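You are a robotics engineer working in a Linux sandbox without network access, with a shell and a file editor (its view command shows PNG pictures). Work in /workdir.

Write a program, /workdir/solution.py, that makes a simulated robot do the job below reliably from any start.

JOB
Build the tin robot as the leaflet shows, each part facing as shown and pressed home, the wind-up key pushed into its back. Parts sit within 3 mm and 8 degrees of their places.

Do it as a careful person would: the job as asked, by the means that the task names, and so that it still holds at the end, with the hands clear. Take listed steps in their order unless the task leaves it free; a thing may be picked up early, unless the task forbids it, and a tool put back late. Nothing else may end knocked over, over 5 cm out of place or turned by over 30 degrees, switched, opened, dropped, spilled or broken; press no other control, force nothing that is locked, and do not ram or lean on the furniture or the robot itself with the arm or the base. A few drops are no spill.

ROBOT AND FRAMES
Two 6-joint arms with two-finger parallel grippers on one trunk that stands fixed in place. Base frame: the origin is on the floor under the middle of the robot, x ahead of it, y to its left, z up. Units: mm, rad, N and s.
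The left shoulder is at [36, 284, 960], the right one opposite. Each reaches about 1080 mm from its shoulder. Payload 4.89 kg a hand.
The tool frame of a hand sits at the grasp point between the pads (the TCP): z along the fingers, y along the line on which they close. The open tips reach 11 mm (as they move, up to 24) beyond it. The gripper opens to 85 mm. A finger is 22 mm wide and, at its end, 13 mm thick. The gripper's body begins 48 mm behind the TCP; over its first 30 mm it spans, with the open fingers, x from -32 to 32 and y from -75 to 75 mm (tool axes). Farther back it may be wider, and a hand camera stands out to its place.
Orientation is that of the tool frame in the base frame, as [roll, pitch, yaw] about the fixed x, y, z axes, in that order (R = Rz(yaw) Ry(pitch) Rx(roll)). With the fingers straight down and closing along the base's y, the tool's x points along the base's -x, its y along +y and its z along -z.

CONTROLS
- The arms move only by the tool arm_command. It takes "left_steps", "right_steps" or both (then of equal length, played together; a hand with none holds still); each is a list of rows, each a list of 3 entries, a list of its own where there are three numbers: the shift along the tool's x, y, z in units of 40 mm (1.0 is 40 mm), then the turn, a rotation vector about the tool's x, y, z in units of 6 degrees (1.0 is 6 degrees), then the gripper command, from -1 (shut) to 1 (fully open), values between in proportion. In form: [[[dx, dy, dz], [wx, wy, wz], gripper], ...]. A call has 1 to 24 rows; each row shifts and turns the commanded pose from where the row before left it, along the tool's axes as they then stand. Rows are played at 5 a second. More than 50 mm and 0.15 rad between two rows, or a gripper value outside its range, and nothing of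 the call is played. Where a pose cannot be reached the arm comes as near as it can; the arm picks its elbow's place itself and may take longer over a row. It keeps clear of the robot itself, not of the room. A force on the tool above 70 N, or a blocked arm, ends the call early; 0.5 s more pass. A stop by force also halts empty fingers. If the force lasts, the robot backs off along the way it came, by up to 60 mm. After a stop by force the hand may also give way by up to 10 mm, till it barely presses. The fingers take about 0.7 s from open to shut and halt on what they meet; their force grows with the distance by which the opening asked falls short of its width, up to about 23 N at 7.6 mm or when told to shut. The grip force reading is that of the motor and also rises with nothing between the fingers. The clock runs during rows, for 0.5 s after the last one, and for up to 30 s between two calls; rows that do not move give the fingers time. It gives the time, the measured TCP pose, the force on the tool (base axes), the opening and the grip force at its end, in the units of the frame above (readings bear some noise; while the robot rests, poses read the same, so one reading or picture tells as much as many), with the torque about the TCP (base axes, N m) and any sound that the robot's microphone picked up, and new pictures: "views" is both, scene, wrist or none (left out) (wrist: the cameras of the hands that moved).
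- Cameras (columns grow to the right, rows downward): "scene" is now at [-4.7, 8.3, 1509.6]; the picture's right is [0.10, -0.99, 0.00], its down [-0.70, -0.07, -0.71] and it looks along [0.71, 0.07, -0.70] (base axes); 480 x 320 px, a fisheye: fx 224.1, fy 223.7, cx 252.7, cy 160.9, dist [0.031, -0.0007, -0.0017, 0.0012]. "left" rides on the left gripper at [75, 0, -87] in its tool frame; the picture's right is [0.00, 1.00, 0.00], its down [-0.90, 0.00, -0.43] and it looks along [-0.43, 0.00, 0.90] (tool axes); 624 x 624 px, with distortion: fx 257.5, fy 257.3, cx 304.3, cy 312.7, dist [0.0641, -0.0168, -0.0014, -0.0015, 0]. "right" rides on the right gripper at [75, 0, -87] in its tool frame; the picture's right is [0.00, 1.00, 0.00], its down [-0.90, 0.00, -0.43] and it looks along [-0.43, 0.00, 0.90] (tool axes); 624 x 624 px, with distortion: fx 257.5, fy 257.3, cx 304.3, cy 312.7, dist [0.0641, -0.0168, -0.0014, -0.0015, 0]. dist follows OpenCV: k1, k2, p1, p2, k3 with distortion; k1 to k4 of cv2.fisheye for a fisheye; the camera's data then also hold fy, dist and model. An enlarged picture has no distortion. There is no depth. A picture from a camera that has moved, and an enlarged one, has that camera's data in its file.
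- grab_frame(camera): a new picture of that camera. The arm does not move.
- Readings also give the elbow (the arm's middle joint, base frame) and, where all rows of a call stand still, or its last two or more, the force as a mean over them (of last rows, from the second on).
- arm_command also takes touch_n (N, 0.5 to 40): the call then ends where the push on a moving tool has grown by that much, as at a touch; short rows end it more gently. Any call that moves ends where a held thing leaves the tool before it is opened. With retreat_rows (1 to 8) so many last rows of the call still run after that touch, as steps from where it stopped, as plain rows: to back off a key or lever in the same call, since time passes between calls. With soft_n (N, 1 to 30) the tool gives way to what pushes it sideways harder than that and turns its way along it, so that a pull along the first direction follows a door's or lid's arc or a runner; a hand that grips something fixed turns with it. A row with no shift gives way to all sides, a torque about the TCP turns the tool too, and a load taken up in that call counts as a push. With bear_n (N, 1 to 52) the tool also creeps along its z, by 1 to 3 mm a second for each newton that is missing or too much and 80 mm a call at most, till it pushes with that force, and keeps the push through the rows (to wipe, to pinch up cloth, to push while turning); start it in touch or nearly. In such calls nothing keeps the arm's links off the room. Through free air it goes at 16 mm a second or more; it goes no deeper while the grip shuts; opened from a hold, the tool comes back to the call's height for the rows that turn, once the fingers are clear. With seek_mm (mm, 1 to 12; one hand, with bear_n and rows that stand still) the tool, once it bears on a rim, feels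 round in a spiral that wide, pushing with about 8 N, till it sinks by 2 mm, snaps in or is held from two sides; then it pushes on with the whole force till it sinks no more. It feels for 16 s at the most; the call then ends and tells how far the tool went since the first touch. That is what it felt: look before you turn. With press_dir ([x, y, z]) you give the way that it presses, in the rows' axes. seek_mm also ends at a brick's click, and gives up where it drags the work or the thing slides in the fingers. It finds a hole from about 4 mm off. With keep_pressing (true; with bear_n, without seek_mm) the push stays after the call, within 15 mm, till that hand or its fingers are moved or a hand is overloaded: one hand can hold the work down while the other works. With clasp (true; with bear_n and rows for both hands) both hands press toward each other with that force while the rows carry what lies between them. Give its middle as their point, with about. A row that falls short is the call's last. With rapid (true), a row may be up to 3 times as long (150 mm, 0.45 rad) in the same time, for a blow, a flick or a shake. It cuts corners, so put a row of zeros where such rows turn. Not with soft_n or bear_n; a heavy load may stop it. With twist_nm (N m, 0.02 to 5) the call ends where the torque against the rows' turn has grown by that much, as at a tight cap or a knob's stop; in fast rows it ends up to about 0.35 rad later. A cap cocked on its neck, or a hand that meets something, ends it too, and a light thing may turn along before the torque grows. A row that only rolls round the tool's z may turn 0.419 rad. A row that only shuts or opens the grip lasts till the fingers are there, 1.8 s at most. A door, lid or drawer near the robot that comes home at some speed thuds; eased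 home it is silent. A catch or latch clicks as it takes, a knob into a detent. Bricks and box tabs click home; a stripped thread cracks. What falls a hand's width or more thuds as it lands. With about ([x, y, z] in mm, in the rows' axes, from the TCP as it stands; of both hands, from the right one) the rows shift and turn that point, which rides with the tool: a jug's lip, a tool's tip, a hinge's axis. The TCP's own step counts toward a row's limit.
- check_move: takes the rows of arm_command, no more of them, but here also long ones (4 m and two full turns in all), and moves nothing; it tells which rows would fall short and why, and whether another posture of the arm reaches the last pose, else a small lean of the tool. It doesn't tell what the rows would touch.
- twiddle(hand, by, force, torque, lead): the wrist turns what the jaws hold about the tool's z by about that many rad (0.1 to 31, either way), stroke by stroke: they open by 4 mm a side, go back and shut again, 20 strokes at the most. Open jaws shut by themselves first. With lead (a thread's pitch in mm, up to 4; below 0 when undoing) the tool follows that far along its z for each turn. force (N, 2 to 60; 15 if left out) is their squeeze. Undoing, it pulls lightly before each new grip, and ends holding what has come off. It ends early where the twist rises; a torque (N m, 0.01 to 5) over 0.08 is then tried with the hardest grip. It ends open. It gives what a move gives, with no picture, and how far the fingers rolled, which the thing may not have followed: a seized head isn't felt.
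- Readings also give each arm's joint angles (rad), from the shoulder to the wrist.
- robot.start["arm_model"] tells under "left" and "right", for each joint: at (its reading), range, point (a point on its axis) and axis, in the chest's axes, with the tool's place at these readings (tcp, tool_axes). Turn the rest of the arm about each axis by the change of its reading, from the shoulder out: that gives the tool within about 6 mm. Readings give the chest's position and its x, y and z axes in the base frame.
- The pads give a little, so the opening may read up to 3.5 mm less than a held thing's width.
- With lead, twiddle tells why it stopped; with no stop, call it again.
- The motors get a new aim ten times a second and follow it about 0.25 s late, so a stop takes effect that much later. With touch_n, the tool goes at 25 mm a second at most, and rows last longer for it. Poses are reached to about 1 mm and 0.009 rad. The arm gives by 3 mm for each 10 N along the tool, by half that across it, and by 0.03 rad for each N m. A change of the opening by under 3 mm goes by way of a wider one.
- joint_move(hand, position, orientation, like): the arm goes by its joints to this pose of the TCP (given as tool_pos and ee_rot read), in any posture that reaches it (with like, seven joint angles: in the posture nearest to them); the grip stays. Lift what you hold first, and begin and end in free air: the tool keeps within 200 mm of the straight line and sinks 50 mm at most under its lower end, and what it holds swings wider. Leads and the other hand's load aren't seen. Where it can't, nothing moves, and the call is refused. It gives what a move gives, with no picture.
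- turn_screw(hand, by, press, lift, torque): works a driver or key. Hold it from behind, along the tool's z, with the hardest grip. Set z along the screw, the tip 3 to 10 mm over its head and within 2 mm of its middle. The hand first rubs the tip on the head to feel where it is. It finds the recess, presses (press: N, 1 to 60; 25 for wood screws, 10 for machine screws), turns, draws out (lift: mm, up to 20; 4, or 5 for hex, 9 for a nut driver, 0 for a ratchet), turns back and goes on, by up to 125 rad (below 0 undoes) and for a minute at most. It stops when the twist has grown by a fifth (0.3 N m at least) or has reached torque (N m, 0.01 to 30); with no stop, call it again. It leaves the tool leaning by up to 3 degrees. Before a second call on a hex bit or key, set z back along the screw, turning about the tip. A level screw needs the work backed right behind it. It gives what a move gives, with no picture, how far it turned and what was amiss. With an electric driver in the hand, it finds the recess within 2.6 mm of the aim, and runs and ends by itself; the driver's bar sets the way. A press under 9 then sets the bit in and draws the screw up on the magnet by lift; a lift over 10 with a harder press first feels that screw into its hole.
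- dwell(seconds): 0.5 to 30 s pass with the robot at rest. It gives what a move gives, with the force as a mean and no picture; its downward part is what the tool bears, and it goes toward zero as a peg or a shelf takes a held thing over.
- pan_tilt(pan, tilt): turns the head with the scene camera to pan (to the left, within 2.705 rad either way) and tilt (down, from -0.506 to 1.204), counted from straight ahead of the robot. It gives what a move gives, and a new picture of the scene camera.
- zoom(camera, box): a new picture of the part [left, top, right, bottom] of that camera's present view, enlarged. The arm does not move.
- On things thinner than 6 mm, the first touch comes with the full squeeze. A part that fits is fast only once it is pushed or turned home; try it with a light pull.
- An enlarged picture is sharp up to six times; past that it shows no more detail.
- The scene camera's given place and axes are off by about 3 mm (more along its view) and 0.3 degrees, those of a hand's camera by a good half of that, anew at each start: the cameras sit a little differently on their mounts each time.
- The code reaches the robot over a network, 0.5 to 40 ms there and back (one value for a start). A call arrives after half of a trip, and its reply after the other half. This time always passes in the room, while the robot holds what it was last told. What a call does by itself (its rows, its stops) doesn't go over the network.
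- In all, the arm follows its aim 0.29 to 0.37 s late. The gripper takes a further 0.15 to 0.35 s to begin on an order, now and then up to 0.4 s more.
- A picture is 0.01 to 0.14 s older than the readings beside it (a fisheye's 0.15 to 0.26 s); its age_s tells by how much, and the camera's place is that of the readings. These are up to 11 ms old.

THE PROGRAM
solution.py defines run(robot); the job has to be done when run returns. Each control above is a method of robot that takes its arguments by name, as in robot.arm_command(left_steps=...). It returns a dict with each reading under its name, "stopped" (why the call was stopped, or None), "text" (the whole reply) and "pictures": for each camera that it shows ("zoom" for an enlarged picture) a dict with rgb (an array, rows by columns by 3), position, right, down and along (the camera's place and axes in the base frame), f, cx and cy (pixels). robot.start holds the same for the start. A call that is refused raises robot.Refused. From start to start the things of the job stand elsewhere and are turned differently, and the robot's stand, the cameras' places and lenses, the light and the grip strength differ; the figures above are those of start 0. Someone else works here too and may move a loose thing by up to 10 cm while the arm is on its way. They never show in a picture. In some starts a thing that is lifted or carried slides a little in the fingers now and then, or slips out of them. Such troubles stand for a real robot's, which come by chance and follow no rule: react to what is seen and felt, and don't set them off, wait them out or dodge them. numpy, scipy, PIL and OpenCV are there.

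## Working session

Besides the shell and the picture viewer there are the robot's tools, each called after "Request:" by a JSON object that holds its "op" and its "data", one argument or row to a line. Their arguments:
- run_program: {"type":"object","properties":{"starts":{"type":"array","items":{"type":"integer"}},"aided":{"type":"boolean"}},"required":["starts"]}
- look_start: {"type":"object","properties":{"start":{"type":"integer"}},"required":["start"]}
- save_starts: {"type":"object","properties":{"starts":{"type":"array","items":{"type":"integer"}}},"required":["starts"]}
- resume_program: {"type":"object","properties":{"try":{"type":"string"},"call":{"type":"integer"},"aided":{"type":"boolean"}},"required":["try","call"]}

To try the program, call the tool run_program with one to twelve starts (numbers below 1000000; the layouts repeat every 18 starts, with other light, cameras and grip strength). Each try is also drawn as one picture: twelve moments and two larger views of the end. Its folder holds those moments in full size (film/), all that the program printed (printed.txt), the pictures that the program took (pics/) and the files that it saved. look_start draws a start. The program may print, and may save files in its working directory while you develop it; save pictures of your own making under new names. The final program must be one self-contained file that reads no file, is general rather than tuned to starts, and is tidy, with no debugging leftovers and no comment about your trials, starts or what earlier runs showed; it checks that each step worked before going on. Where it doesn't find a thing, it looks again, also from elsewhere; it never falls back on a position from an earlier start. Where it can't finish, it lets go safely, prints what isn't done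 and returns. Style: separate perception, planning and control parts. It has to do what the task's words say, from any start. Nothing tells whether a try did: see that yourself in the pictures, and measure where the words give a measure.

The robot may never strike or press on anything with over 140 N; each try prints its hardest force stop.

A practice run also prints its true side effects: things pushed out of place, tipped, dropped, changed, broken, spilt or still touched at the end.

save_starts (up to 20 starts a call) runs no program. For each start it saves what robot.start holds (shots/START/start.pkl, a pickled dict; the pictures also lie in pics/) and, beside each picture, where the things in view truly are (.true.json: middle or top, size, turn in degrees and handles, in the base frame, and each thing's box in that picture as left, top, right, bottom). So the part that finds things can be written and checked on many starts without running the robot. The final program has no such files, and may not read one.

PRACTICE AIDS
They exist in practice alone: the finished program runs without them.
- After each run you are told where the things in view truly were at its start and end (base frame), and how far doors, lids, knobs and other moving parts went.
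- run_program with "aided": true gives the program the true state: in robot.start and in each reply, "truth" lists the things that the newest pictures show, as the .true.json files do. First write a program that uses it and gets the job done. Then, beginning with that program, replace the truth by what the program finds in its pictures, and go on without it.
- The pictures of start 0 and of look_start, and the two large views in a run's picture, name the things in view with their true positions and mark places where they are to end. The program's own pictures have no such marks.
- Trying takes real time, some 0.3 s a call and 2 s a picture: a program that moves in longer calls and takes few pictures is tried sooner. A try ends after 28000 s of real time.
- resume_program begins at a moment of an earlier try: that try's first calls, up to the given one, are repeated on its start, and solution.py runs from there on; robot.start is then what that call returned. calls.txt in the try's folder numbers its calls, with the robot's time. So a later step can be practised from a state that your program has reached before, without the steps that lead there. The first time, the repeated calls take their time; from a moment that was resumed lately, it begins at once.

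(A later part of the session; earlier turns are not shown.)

```bash
cd /workdir; grep -n "ident\|NUDGE\|INJECT\|TROUBLE\|PUSH\|  put" runs/029_start7/trace.txt | cut -c1-190 | head -50; echo; grep -n "ident\|NUDGE\|INJECT\|TROUBLE\|PUSH\|  put" runs/029_start8/trace.txt | grep -v "slipped" | cut -c1-190
```

```text
10:[106 c45]   put leg 710.0,390.0,0 tilt 0
15:[134 c55]   put aerial 740.0,-180.0,0 tilt 0
16:[134 c55]   INJECT aerial row 2 of 17 [709.3 -16.  828.2] from [709.3 -16.  766.7]
18:[137 c57] TROUBLE in go the aerial slipped
45:[184 c83]   ident ['aerial'] [31, 32, 33, 34] aerial 705.7,-16.6,47 0.51 6s
49:[207 c88]   put aerial 740.0,-180.0,0 tilt 0
50:[207 c88]   INJECT aerial row 2 of 16 [709.9 -15.4 828.2] from [709.9 -15.4 766.7]
52:[210 c90] TROUBLE in go the aerial slipped
79:[259 c114]   ident ['aerial', 'feet'] [44, 45, 46, 47] feet 668.5,-95.5,67 0.5 29s
104:[314 c124]   ident ['aerial'] [48, 49, 50, 51] aerial 705.9,-15.7,-44 0.49 6s
108:[338 c129]   put aerial 740.0,-180.0,0 tilt 0
114:[364 c139]   put feet 660.0,0.0,-90 tilt 0
115:[364 c139]   INJECT feet row 11 of 30 [663.1 -77.4 902.4] from [662.4 -92.9 820.4]
118:[370 c141] TROUBLE in go the feet slipped
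145:[415 c165]   ident ['feet'] [63, 64, 65, 66] feet 663.0,-79.6,19 0.42 29s
150:[461 c171]   put feet 660.0,0.0,-90 tilt 0
156:[487 c181]   INJECT lamp row 14 of 26 [ 674.6 -115.3  900. ] from [ 720.8 -274.2  766.4]
159:[493 c183] TROUBLE in go the lamp slipped
186:[529 c206]   ident ['lamp'] [78, 79, 80, 81] lamp 673.5,-114.9,-143 0.56 5s
192:[554 c214]   INJECT lamp row 3 of 20 [ 673.7 -115.4  847.6] from [ 673.7 -115.4  765.6]
194:[558 c216] TROUBLE in go the lamp slipped
221:[589 c237]   ident ['lamp'] [91, 92, 93] lamp 936.5,-137.7,-129 0.61 4s
246:[613 c246]   ident ['lamp'] [94, 95, 96, 97] lamp 634.2,-142.9,132 up[-0.  1. -0.] 0.35 5s
250:[633 c251]   put lamp 710.0,-240.0,42 up[-0.  1. -0.] tilt 0
257:[657 c260]   put lamp 710.0,-300.0,-90 tilt 15
274:[710 c286]   put lamp 710.0,-240.0,45 tilt 30
291:[768 c314]   INJECT leg row 4 of 24 [710.3 389.5 876.2] from [710.3 389.5 794.2]
293:[773 c316] TROUBLE in go the leg slipped
321:[810 c339]   ident ['leg'] [121, 122, 123, 124] leg 709.9,389.6,51 0.37 28s
336:[882 c358]   INJECT leg row 4 of 23 [798.2  32.9 875.9] from [798.2  32.9 793.9]
338:[887 c360] TROUBLE in go the leg slipped
366:[928 c384]   ident ['leg'] [138, 139, 140, 141] leg 794.9,35.7,130 0.35 26s
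381:[1003 c405]   INJECT hip row 2 of 28 [731.7 182.2 824.2] from [731.7 182.2 762.7]
383:[1007 c407] TROUBLE in go the hip slipped
411:[1044 c430]   ident ['hip'] [155, 156, 157, 158] hip 727.6,182.7,54 0.46 16s
437:[1138 c470]   INJECT chest row 9 of 23 [ 577.9  188.9 1000. ] from [577.9 188.9 803.5]
440:[1144 c472] TROUBLE in go the chest slipped
462:[1218 c509] TROUBLE in do_step the chest is not to be seen
484:[1283 c544] TROUBLE in do_step the chest is not to be seen
506:[1346 c578] TROUBLE in do_step the chest is not to be seen
528:[1405 c612] TROUBLE in do_step the chest is not to be seen
550:[1468 c646] TROUBLE in do_step the chest is not to be seen
572:[1537 c682] TROUBLE in do_step the chest is not to be seen
594:[1605 c718] TROUBLE in do_step the chest is not to be seen

10:[89 c37]   put aerial 800.0,210.0,-45 tilt 0
14:[107 c44] TROUBLE in take the leg is not where it should be
41:[154 c70]   ident ['leg'] [29, 30, 31, 32] leg 771.2,-25.0,139 0.31 29s
45:[199 c75]   put leg 770.0,-270.0,0 tilt 0
46:[199 c75]   INJECT leg row 5 of 19 [771.8 -25.2 900. ] from [771.8 -25.2 794.3]
76:[248 c99]   ident ['feet', 'leg'] [42, 43, 44] feet 929.1,41.0,-88 0.44 19s
101:[286 c108]   ident ['leg'] [45, 46, 47, 48] leg 770.8,-27.1,140 0.31 29s
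105:[330 c113]   put leg 770.0,-270.0,0 tilt 0
111:[354 c123]   put feet 730.0,45.0,-90 tilt 15
112:[354 c123]   INJECT feet row 6 of 17 [901.7  41.6 900. ] from [926.6  41.1 803. ]
142:[407 c150]   ident ['feet'] [60, 61, 62, 63] feet 920.3,44.2,-88 0.41 26s
147:[446 c155]   put feet 730.0,45.0,-90 tilt 15
153:[471 c166]   INJECT lamp row 10 of 25 [ 725.  -146.6  900. ] from [ 731.8 -217.7  766.7]
183:[512 c191]   ident ['lamp'] [75, 76, 77, 78] lamp 775.9,-237.6,-60 0.46 6s
189:[539 c198]   INJECT lamp row 7 of 23 [ 727.1 -161.9  900. ] from [ 727.1 -161.9  766.6]
219:[580 c223]   ident ['lamp'] [88, 89, 90, 91] lamp 775.8,-237.7,-60 0.55 6s
244:[606 c232]   ident ['lamp'] [92, 93, 94, 95] lamp 726.4,-160.9,-52 0.52 6s
262:[664 c256]   put lamp 740.0,-330.0,90 tilt 15
288:[751 c299]   INJECT leg row 4 of 22 [711.2 199.2 875. ] from [711.2 199.2 793. ]
319:[792 c324]   ident ['leg'] [119, 120, 121, 122] leg 711.2,199.0,40 0.31 28s
334:[868 c346]   INJECT hip row 9 of 35 [642.3 206.8 900. ] from [633.6 222.3 762.8]
365:[911 c371]   ident ['hip'] [136, 137, 138, 139] hip 647.6,215.3,68 0.35 16s
382:[977 c395]   INJECT motor row 13 of 26 [ 698.9 -176.4  900. ] from [ 670.4 -347.6  785.9]
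412:[1025 c420]   ident ['motor'] [154, 155, 156, 157] motor 700.4,-170.0,-120 0.49 14s
427:[1082 c441]   INJECT chest row 2 of 28 [782.5 288.1 865.6] from [782.5 288.1 804.1]
457:[1127 c466]   ident ['aerial', 'chest'] [171, 172, 173, 174] chest 794.0,217.8,13 up[-0.  1. -0.] 0.38 43s
482:[1172 c473]   ident ['aerial'] [175, 176, 177] aerial 797.5,134.8,8 up[ 0.  1. -0.] 0.39 4s
486:[1194 c480]   put aerial 740.0,300.0,-127 up[ 0.  1. -0.] tilt 0
487:[1194 c480]   INJECT aerial row 14 of 33 [707.4 158.8 848.1] from [797.1 140.4 766.1]
517:[1239 c505]   ident ['aerial', 'chest'] [187, 188, 189, 190] aerial 709.4,179.5,55 up[-0.  1. -0.] 0.4 6s
542:[1265 c514]   ident ['chest'] [191, 192, 193, 194] chest 794.1,217.7,13 up[ 0.  1. -0.] 0.39 45s
546:[1304 c519]   put aerial 710.0,240.0,-170 up[-0.  1. -0.] tilt 0
552:[1330 c530]   put chest 770.0,300.0,45 tilt 53
568:[1402 c563]   INJECT panel row 14 of 37 [ 856.9 -280.5 1000. ] from [ 893.6 -353.2  789.3]
599:[1443 c585]   ident ['beacon', 'panel'] [213, 214] beacon 978.0,-101.8,-139 0.58 4s
624:[1463 c593]   ident ['panel'] [215, 216, 217, 218] panel 720.1,-362.3,-83 up[-0.  1. -0.] 0.45 16s
629:[1493 c598]   put panel 740.0,-360.0,-135 tilt 53
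656:[1599 c651]   INJECT yoke row 8 of 40 [877.9 254.  975.6] from [877.9 254.  796.2]
687:[1643 c672]   ident ['yoke'] [242, 243] yoke 1033.4,275.8,100 0.33 12s
693:[1666 c678]   put yoke 770.0,300.0,90 tilt 30
709:[1726 c704]   INJECT arm row 4 of 28 [ 782.  -198.9  862.9] from [ 782.  -198.9  780.9]
739:[1793 c729]   ident ['arm', 'head'] [260, 261, 262, 263] arm 785.4,-160.6,156 0.36 17s
764:[1812 c731]   ident ['head'] [264] head 1050.6,61.9,-17 up[0.1 1.  0.2] 0.15 3s
790:[1851 c736]   ident ['head'] [265, 266] head 836.7,-51.1,34 0.38 8s
796:[1878 c743]   INJECT arm row 5 of 30 [ 775.4 -183.7  885.8] from [ 775.4 -183.7  780.9]
826:[1940 c768]   ident ['arm', 'head'] [277, 278, 279, 280] arm 751.0,-133.4,14 up[-1. -0. -0.] 0.3 16s
851:[1970 c776]   ident ['arm', 'head'] [281, 282, 283, 284] arm 922.4,401.9,-83 0.4 18s
876:[1995 c780]   ident ['head'] [285, 286] head 1030.1,140.4,96 up[-0.   0.4 -0.9] 0.16 7s
902:[2030 c785]   ident ['head'] [287, 288] head 1033.7,99.1,97 up[-0.   0.4 -0.9] 0.12 8s
928:[2060 c789]   ident ['head'] [289, 290] None 0.0 8s
954:[2078 c795]   ident ['head'] [292, 293] head 837.0,-51.0,34 0.37 7s
970:[2129 c818]   put arm 740.0,-150.0,14 up[-1. -0. -0.] tilt 2
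975:[2153 c828]   put arm 740.0,-150.0,135 tilt 53
990:[2212 c856]   INJECT collar row 8 of 28 [629.  -58.4 934.7] from [629.  -58.4 765.6]
1021:[2262 c879]   ident ['collar', 'head'] [316, 317, 318] collar 627.2,-62.1,162 0.38 8s
1046:[2276 c883]   ident ['head'] [319, 320] None 0.0 8s
1072:[2303 c886]   ident ['head'] [321, 322] head 1029.3,147.3,95 up[-0.   0.4 -0.9] 0.15 8s
1099:[2347 c893]   ident ['head'] [324, 325] head 836.6,-51.2,34 0.37 8s
1114:[2401 c916]   INJECT head row 10 of 32 [ 836.6  -50.9 1000. ] from [836.6 -50.9 776.5]
1145:[2444 c937]   ident ['head'] [340, 341] head 824.6,-92.0,30 up[1. 0. 0.] 0.29 8s
1149:[2463 c942]   put head 770.0,-150.0,-45 tilt 45
1170:[2531 c975]   put beacon 770.0,-150.0,-90 tilt 15
1171:[2531 c975]   INJECT beacon row 13 of 18 [ 787.6 -144.7  860. ] from [ 972.5 -102.7  767.7]
1202:[2573 c1000]   ident ['beacon'] [358, 359, 360, 361] beacon 797.6,-144.7,-52 0.53 5s
1220:[2624 c1023]   put aerial 770.0,-150.0,-90 tilt 15
1221:[2624 c1023]   INJECT aerial row 7 of 16 [864.4 -68.4 850.6] from [902.1 -52.7 768.6]
1251:[2670 c1049]   ident ['aerial'] [375, 376, 377, 378] aerial 867.1,-68.1,-78 0.46 6s
1266:[2719 c1070] TROUBLE in take the fingers did not find the aerial
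1294:[2756 c1093]   ident ['aerial'] [392, 393, 394] aerial 714.1,234.2,-169 up[0. 1. 0.] 0.35 4s
1298:[2778 c1099] TROUBLE in take the fingers did not find the aerial
1326:[2813 c1121]   ident ['aerial'] [404, 405, 406] aerial 715.2,228.7,-171 up[-0.  1.  0.] 0.4 4s
1330:[2834 c1127] TROUBLE in take the fingers did not find the aerial
1346:[2866 c1149]   ident ['aerial'] [416, 417, 418] aerial 715.4,224.1,-170 up[0. 1. 0.] 0.4 2s
1350:[2886 c1155] TROUBLE in take the fingers did not find the aerial
1378:[2915 c1175]   ident ['aerial'] [428, 429] aerial 712.6,219.0,-170 up[-0.  1. -0.] 0.43 3s
1382:[2936 c1182] TROUBLE in take the fingers did not find the aerial
1410:[2966 c1202]   ident ['aerial'] [439, 440] aerial 715.3,213.0,-169 up[0. 1. 0.] 0.41 3s
1413:[2986 c1208] TROUBLE in take the fingers did not find the aerial
1441:[3015 c1228]   ident ['aerial'] [450, 451] aerial 718.5,207.9,-169 up[-0.  1.  0.] 0.43 2s
1444:[3036 c1235] TROUBLE in take the fingers did not find the aerial
1472:[3065 c1255]   ident ['aerial'] [461, 462] aerial 719.4,202.2,-168 up[0. 1. 0.] 0.4 3s
1475:[3086 c1261] TROUBLE in take the fingers did not find the aerial
```

View /workdir/runs/029_start8/film.png

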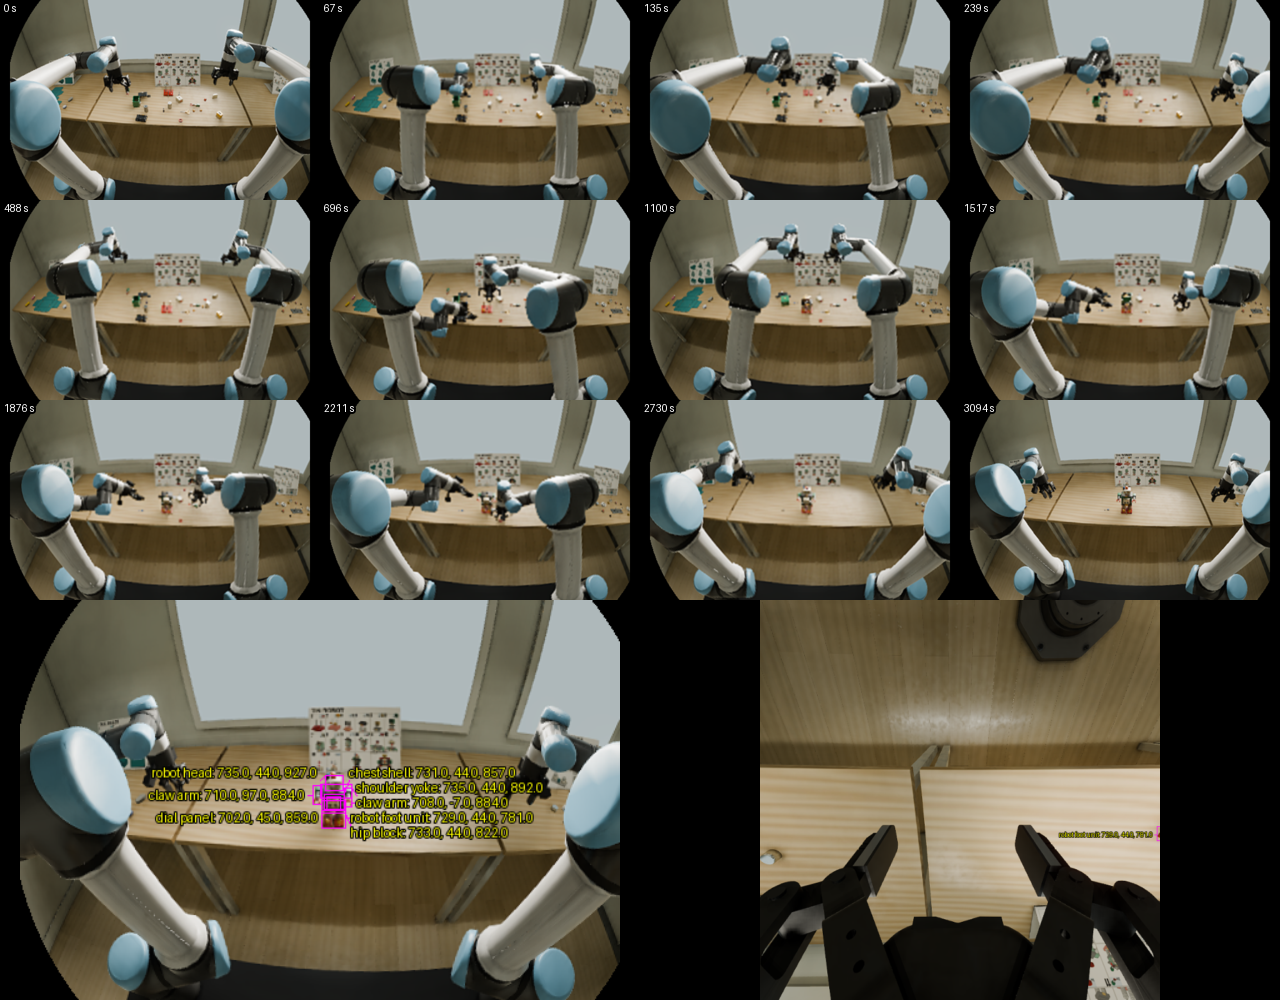

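```bash
cd /workdir; sed -n '1262,1267p;1294,1299p;624,634p' runs/029_start8/trace.txt | cut -c1-220; python3 dev/ov.py runs/029_start8 "[215,217,219,220,392,395,-396,-407]" 4 400
```

```text
[1463 c593]   ident ['panel'] [215, 216, 217, 218] panel 720.1,-362.3,-83 up[-0.  1. -0.] 0.45 16s
[1463 c593] found beacon 978.0,-101.8,-139; panel 720.1,-362.3,-83 up[-0.  1. -0.] 
[1463 c593] == state 8 panel call 593 cpu 473
[1486 c595]   fit take [219] panel 0.46/194 [-0.3 -0.2 -0. ] r[-0.  -0.  -0.2]
[1493 c598]   took panel 719.8,-362.5,-84 up[ 0.  1. -0.] right w 48.1 (48.0) tilt 39 [ 0.1 -0.   0.5] r[ 0.  0. -0.]
[1493 c598]   put panel 740.0,-360.0,-135 tilt 53
[1499 c601]    > r {'soft_n': 30, 'touch_n': 3} [-0.7 -0.5  1.3] w 48.1 z 775.2 stopped in row 21 (right hand): the force on the t 
[1507 c604]   fit put_down [220] panel 0.62/188 [-0.3  0.7  0. ] r[-0.  0. -1.]
[1513 c607]   fit take [221] panel 0.52/332 [-0.3  0.1  0. ] r[-0.  -0.   0.5]
[1520 c610]   took panel 738.4,-358.3,-136 right w 40.1 (40.2) tilt 0 [0.4 0.  0.6] r[0. 0. 0.]
[1530 c615]   fit line_up [222, 223] toy 0.44/2067 [-0.  -0.   0.2] r[ 0.  -0.2 -0.5] | panel 0.41/441 [-0.7  0.5  0.2] r[0.2 0.2 0.3]
[2706 c1065]   fit shortfalls [382] aerial 0.56/122 [-0.3 -0.  -1.4] r[-0.4 -0.4 -1.5]
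[2706 c1065]   short [0.1]
[2706 c1065] == state 17 aerial call 1065 cpu 900
[2711 c1067]   fit take [383] aerial 0.64/120 [-0.3  0.3 -0. ] r[-0.  -0.  -0.2]
[2719 c1070] TROUBLE in take the fingers did not find the aerial
[2720 c1071] == state look_around call 1071 cpu 900
[2756 c1093]   ident ['aerial'] [392, 393, 394] aerial 714.1,234.2,-169 up[0. 1. 0.] 0.35 4s
[2756 c1093] found aerial 714.1,234.2,-169 up[0. 1. 0.] 
[2756 c1093] == state 17 aerial call 1093 cpu 910
[2771 c1096]   fit take [395] aerial 0.58/120 [-0.5  0.9 -0. ] r[-0.   0.   0.2]
[2778 c1099] TROUBLE in take the fingers did not find the aerial
[2780 c1100] == state look_around call 1100 cpu 911
```

View /tmp/ov.png

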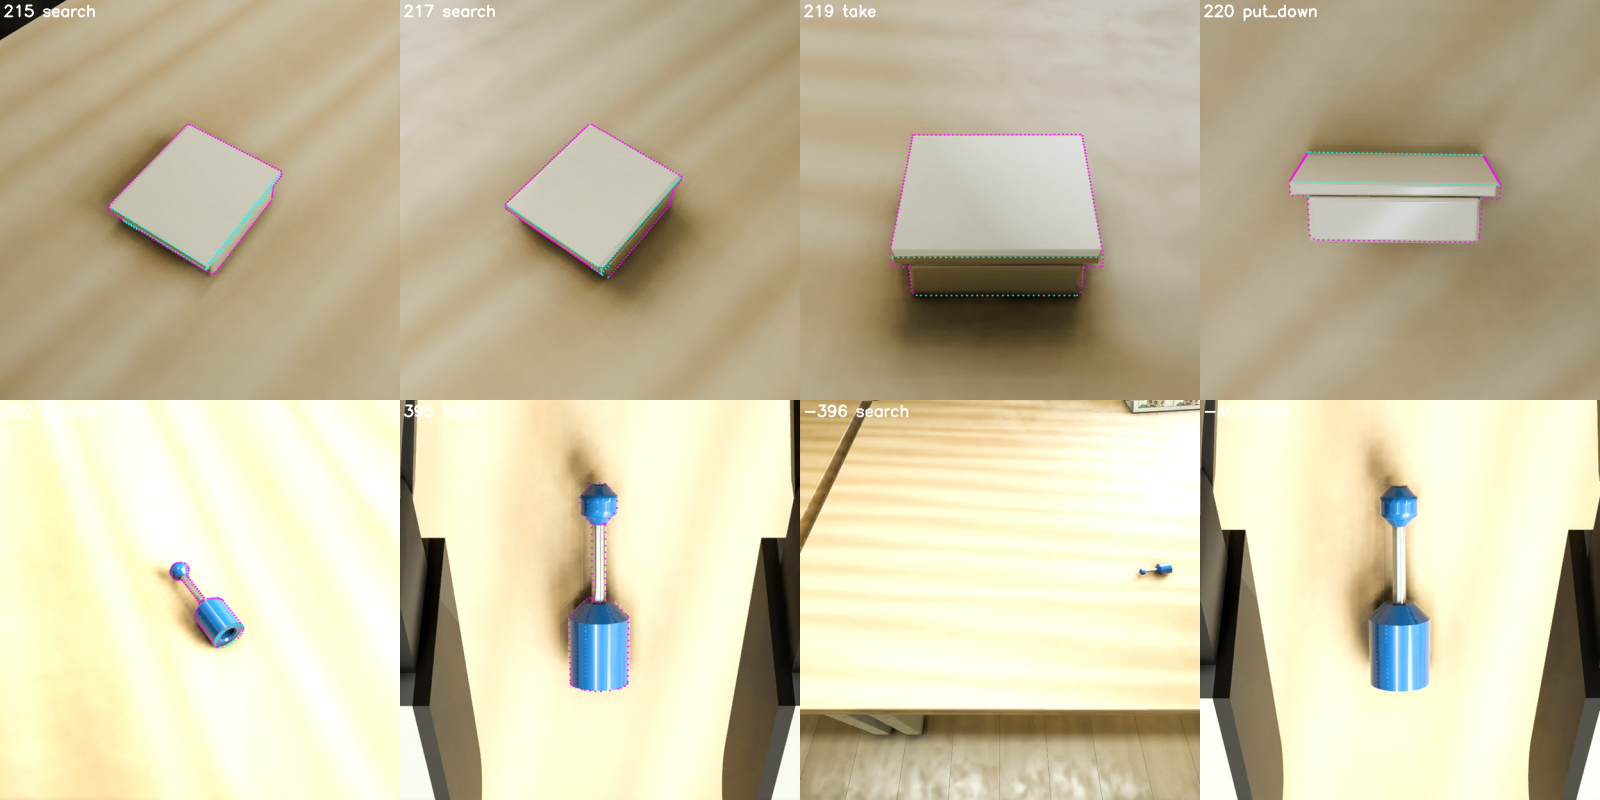

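```bash
cd /workdir; ls; wc -l src/*; cat build.sh
```

```text
__pycache__
build.sh
dev
pics
runs
shots
solution.py
src
start0
truth.py
   372 src/a_shapes.py
   218 src/b_fit.py
   282 src/c_find.py
   182 src/d_plan.py
   291 src/e_grasp.py
   150 src/f_control.py
   592 src/g_job.py
  2087 total
#!/bin/bash
# build.sh [dev [python lines]]: concatenates src into solution.py, with "dev" also the tracing harness
cd /workdir; cat src/[a-z]_*.py > dev/core.py; cp dev/core.py solution.py
if [ "$1" = dev ]; then cat dev/trace.py >> solution.py; shift; for l in "$@"; do if [ -f "$l" ]; then cat "$l"; else echo "$l"; fi; done >> solution.py; fi
python3 -m py_compile solution.py
```

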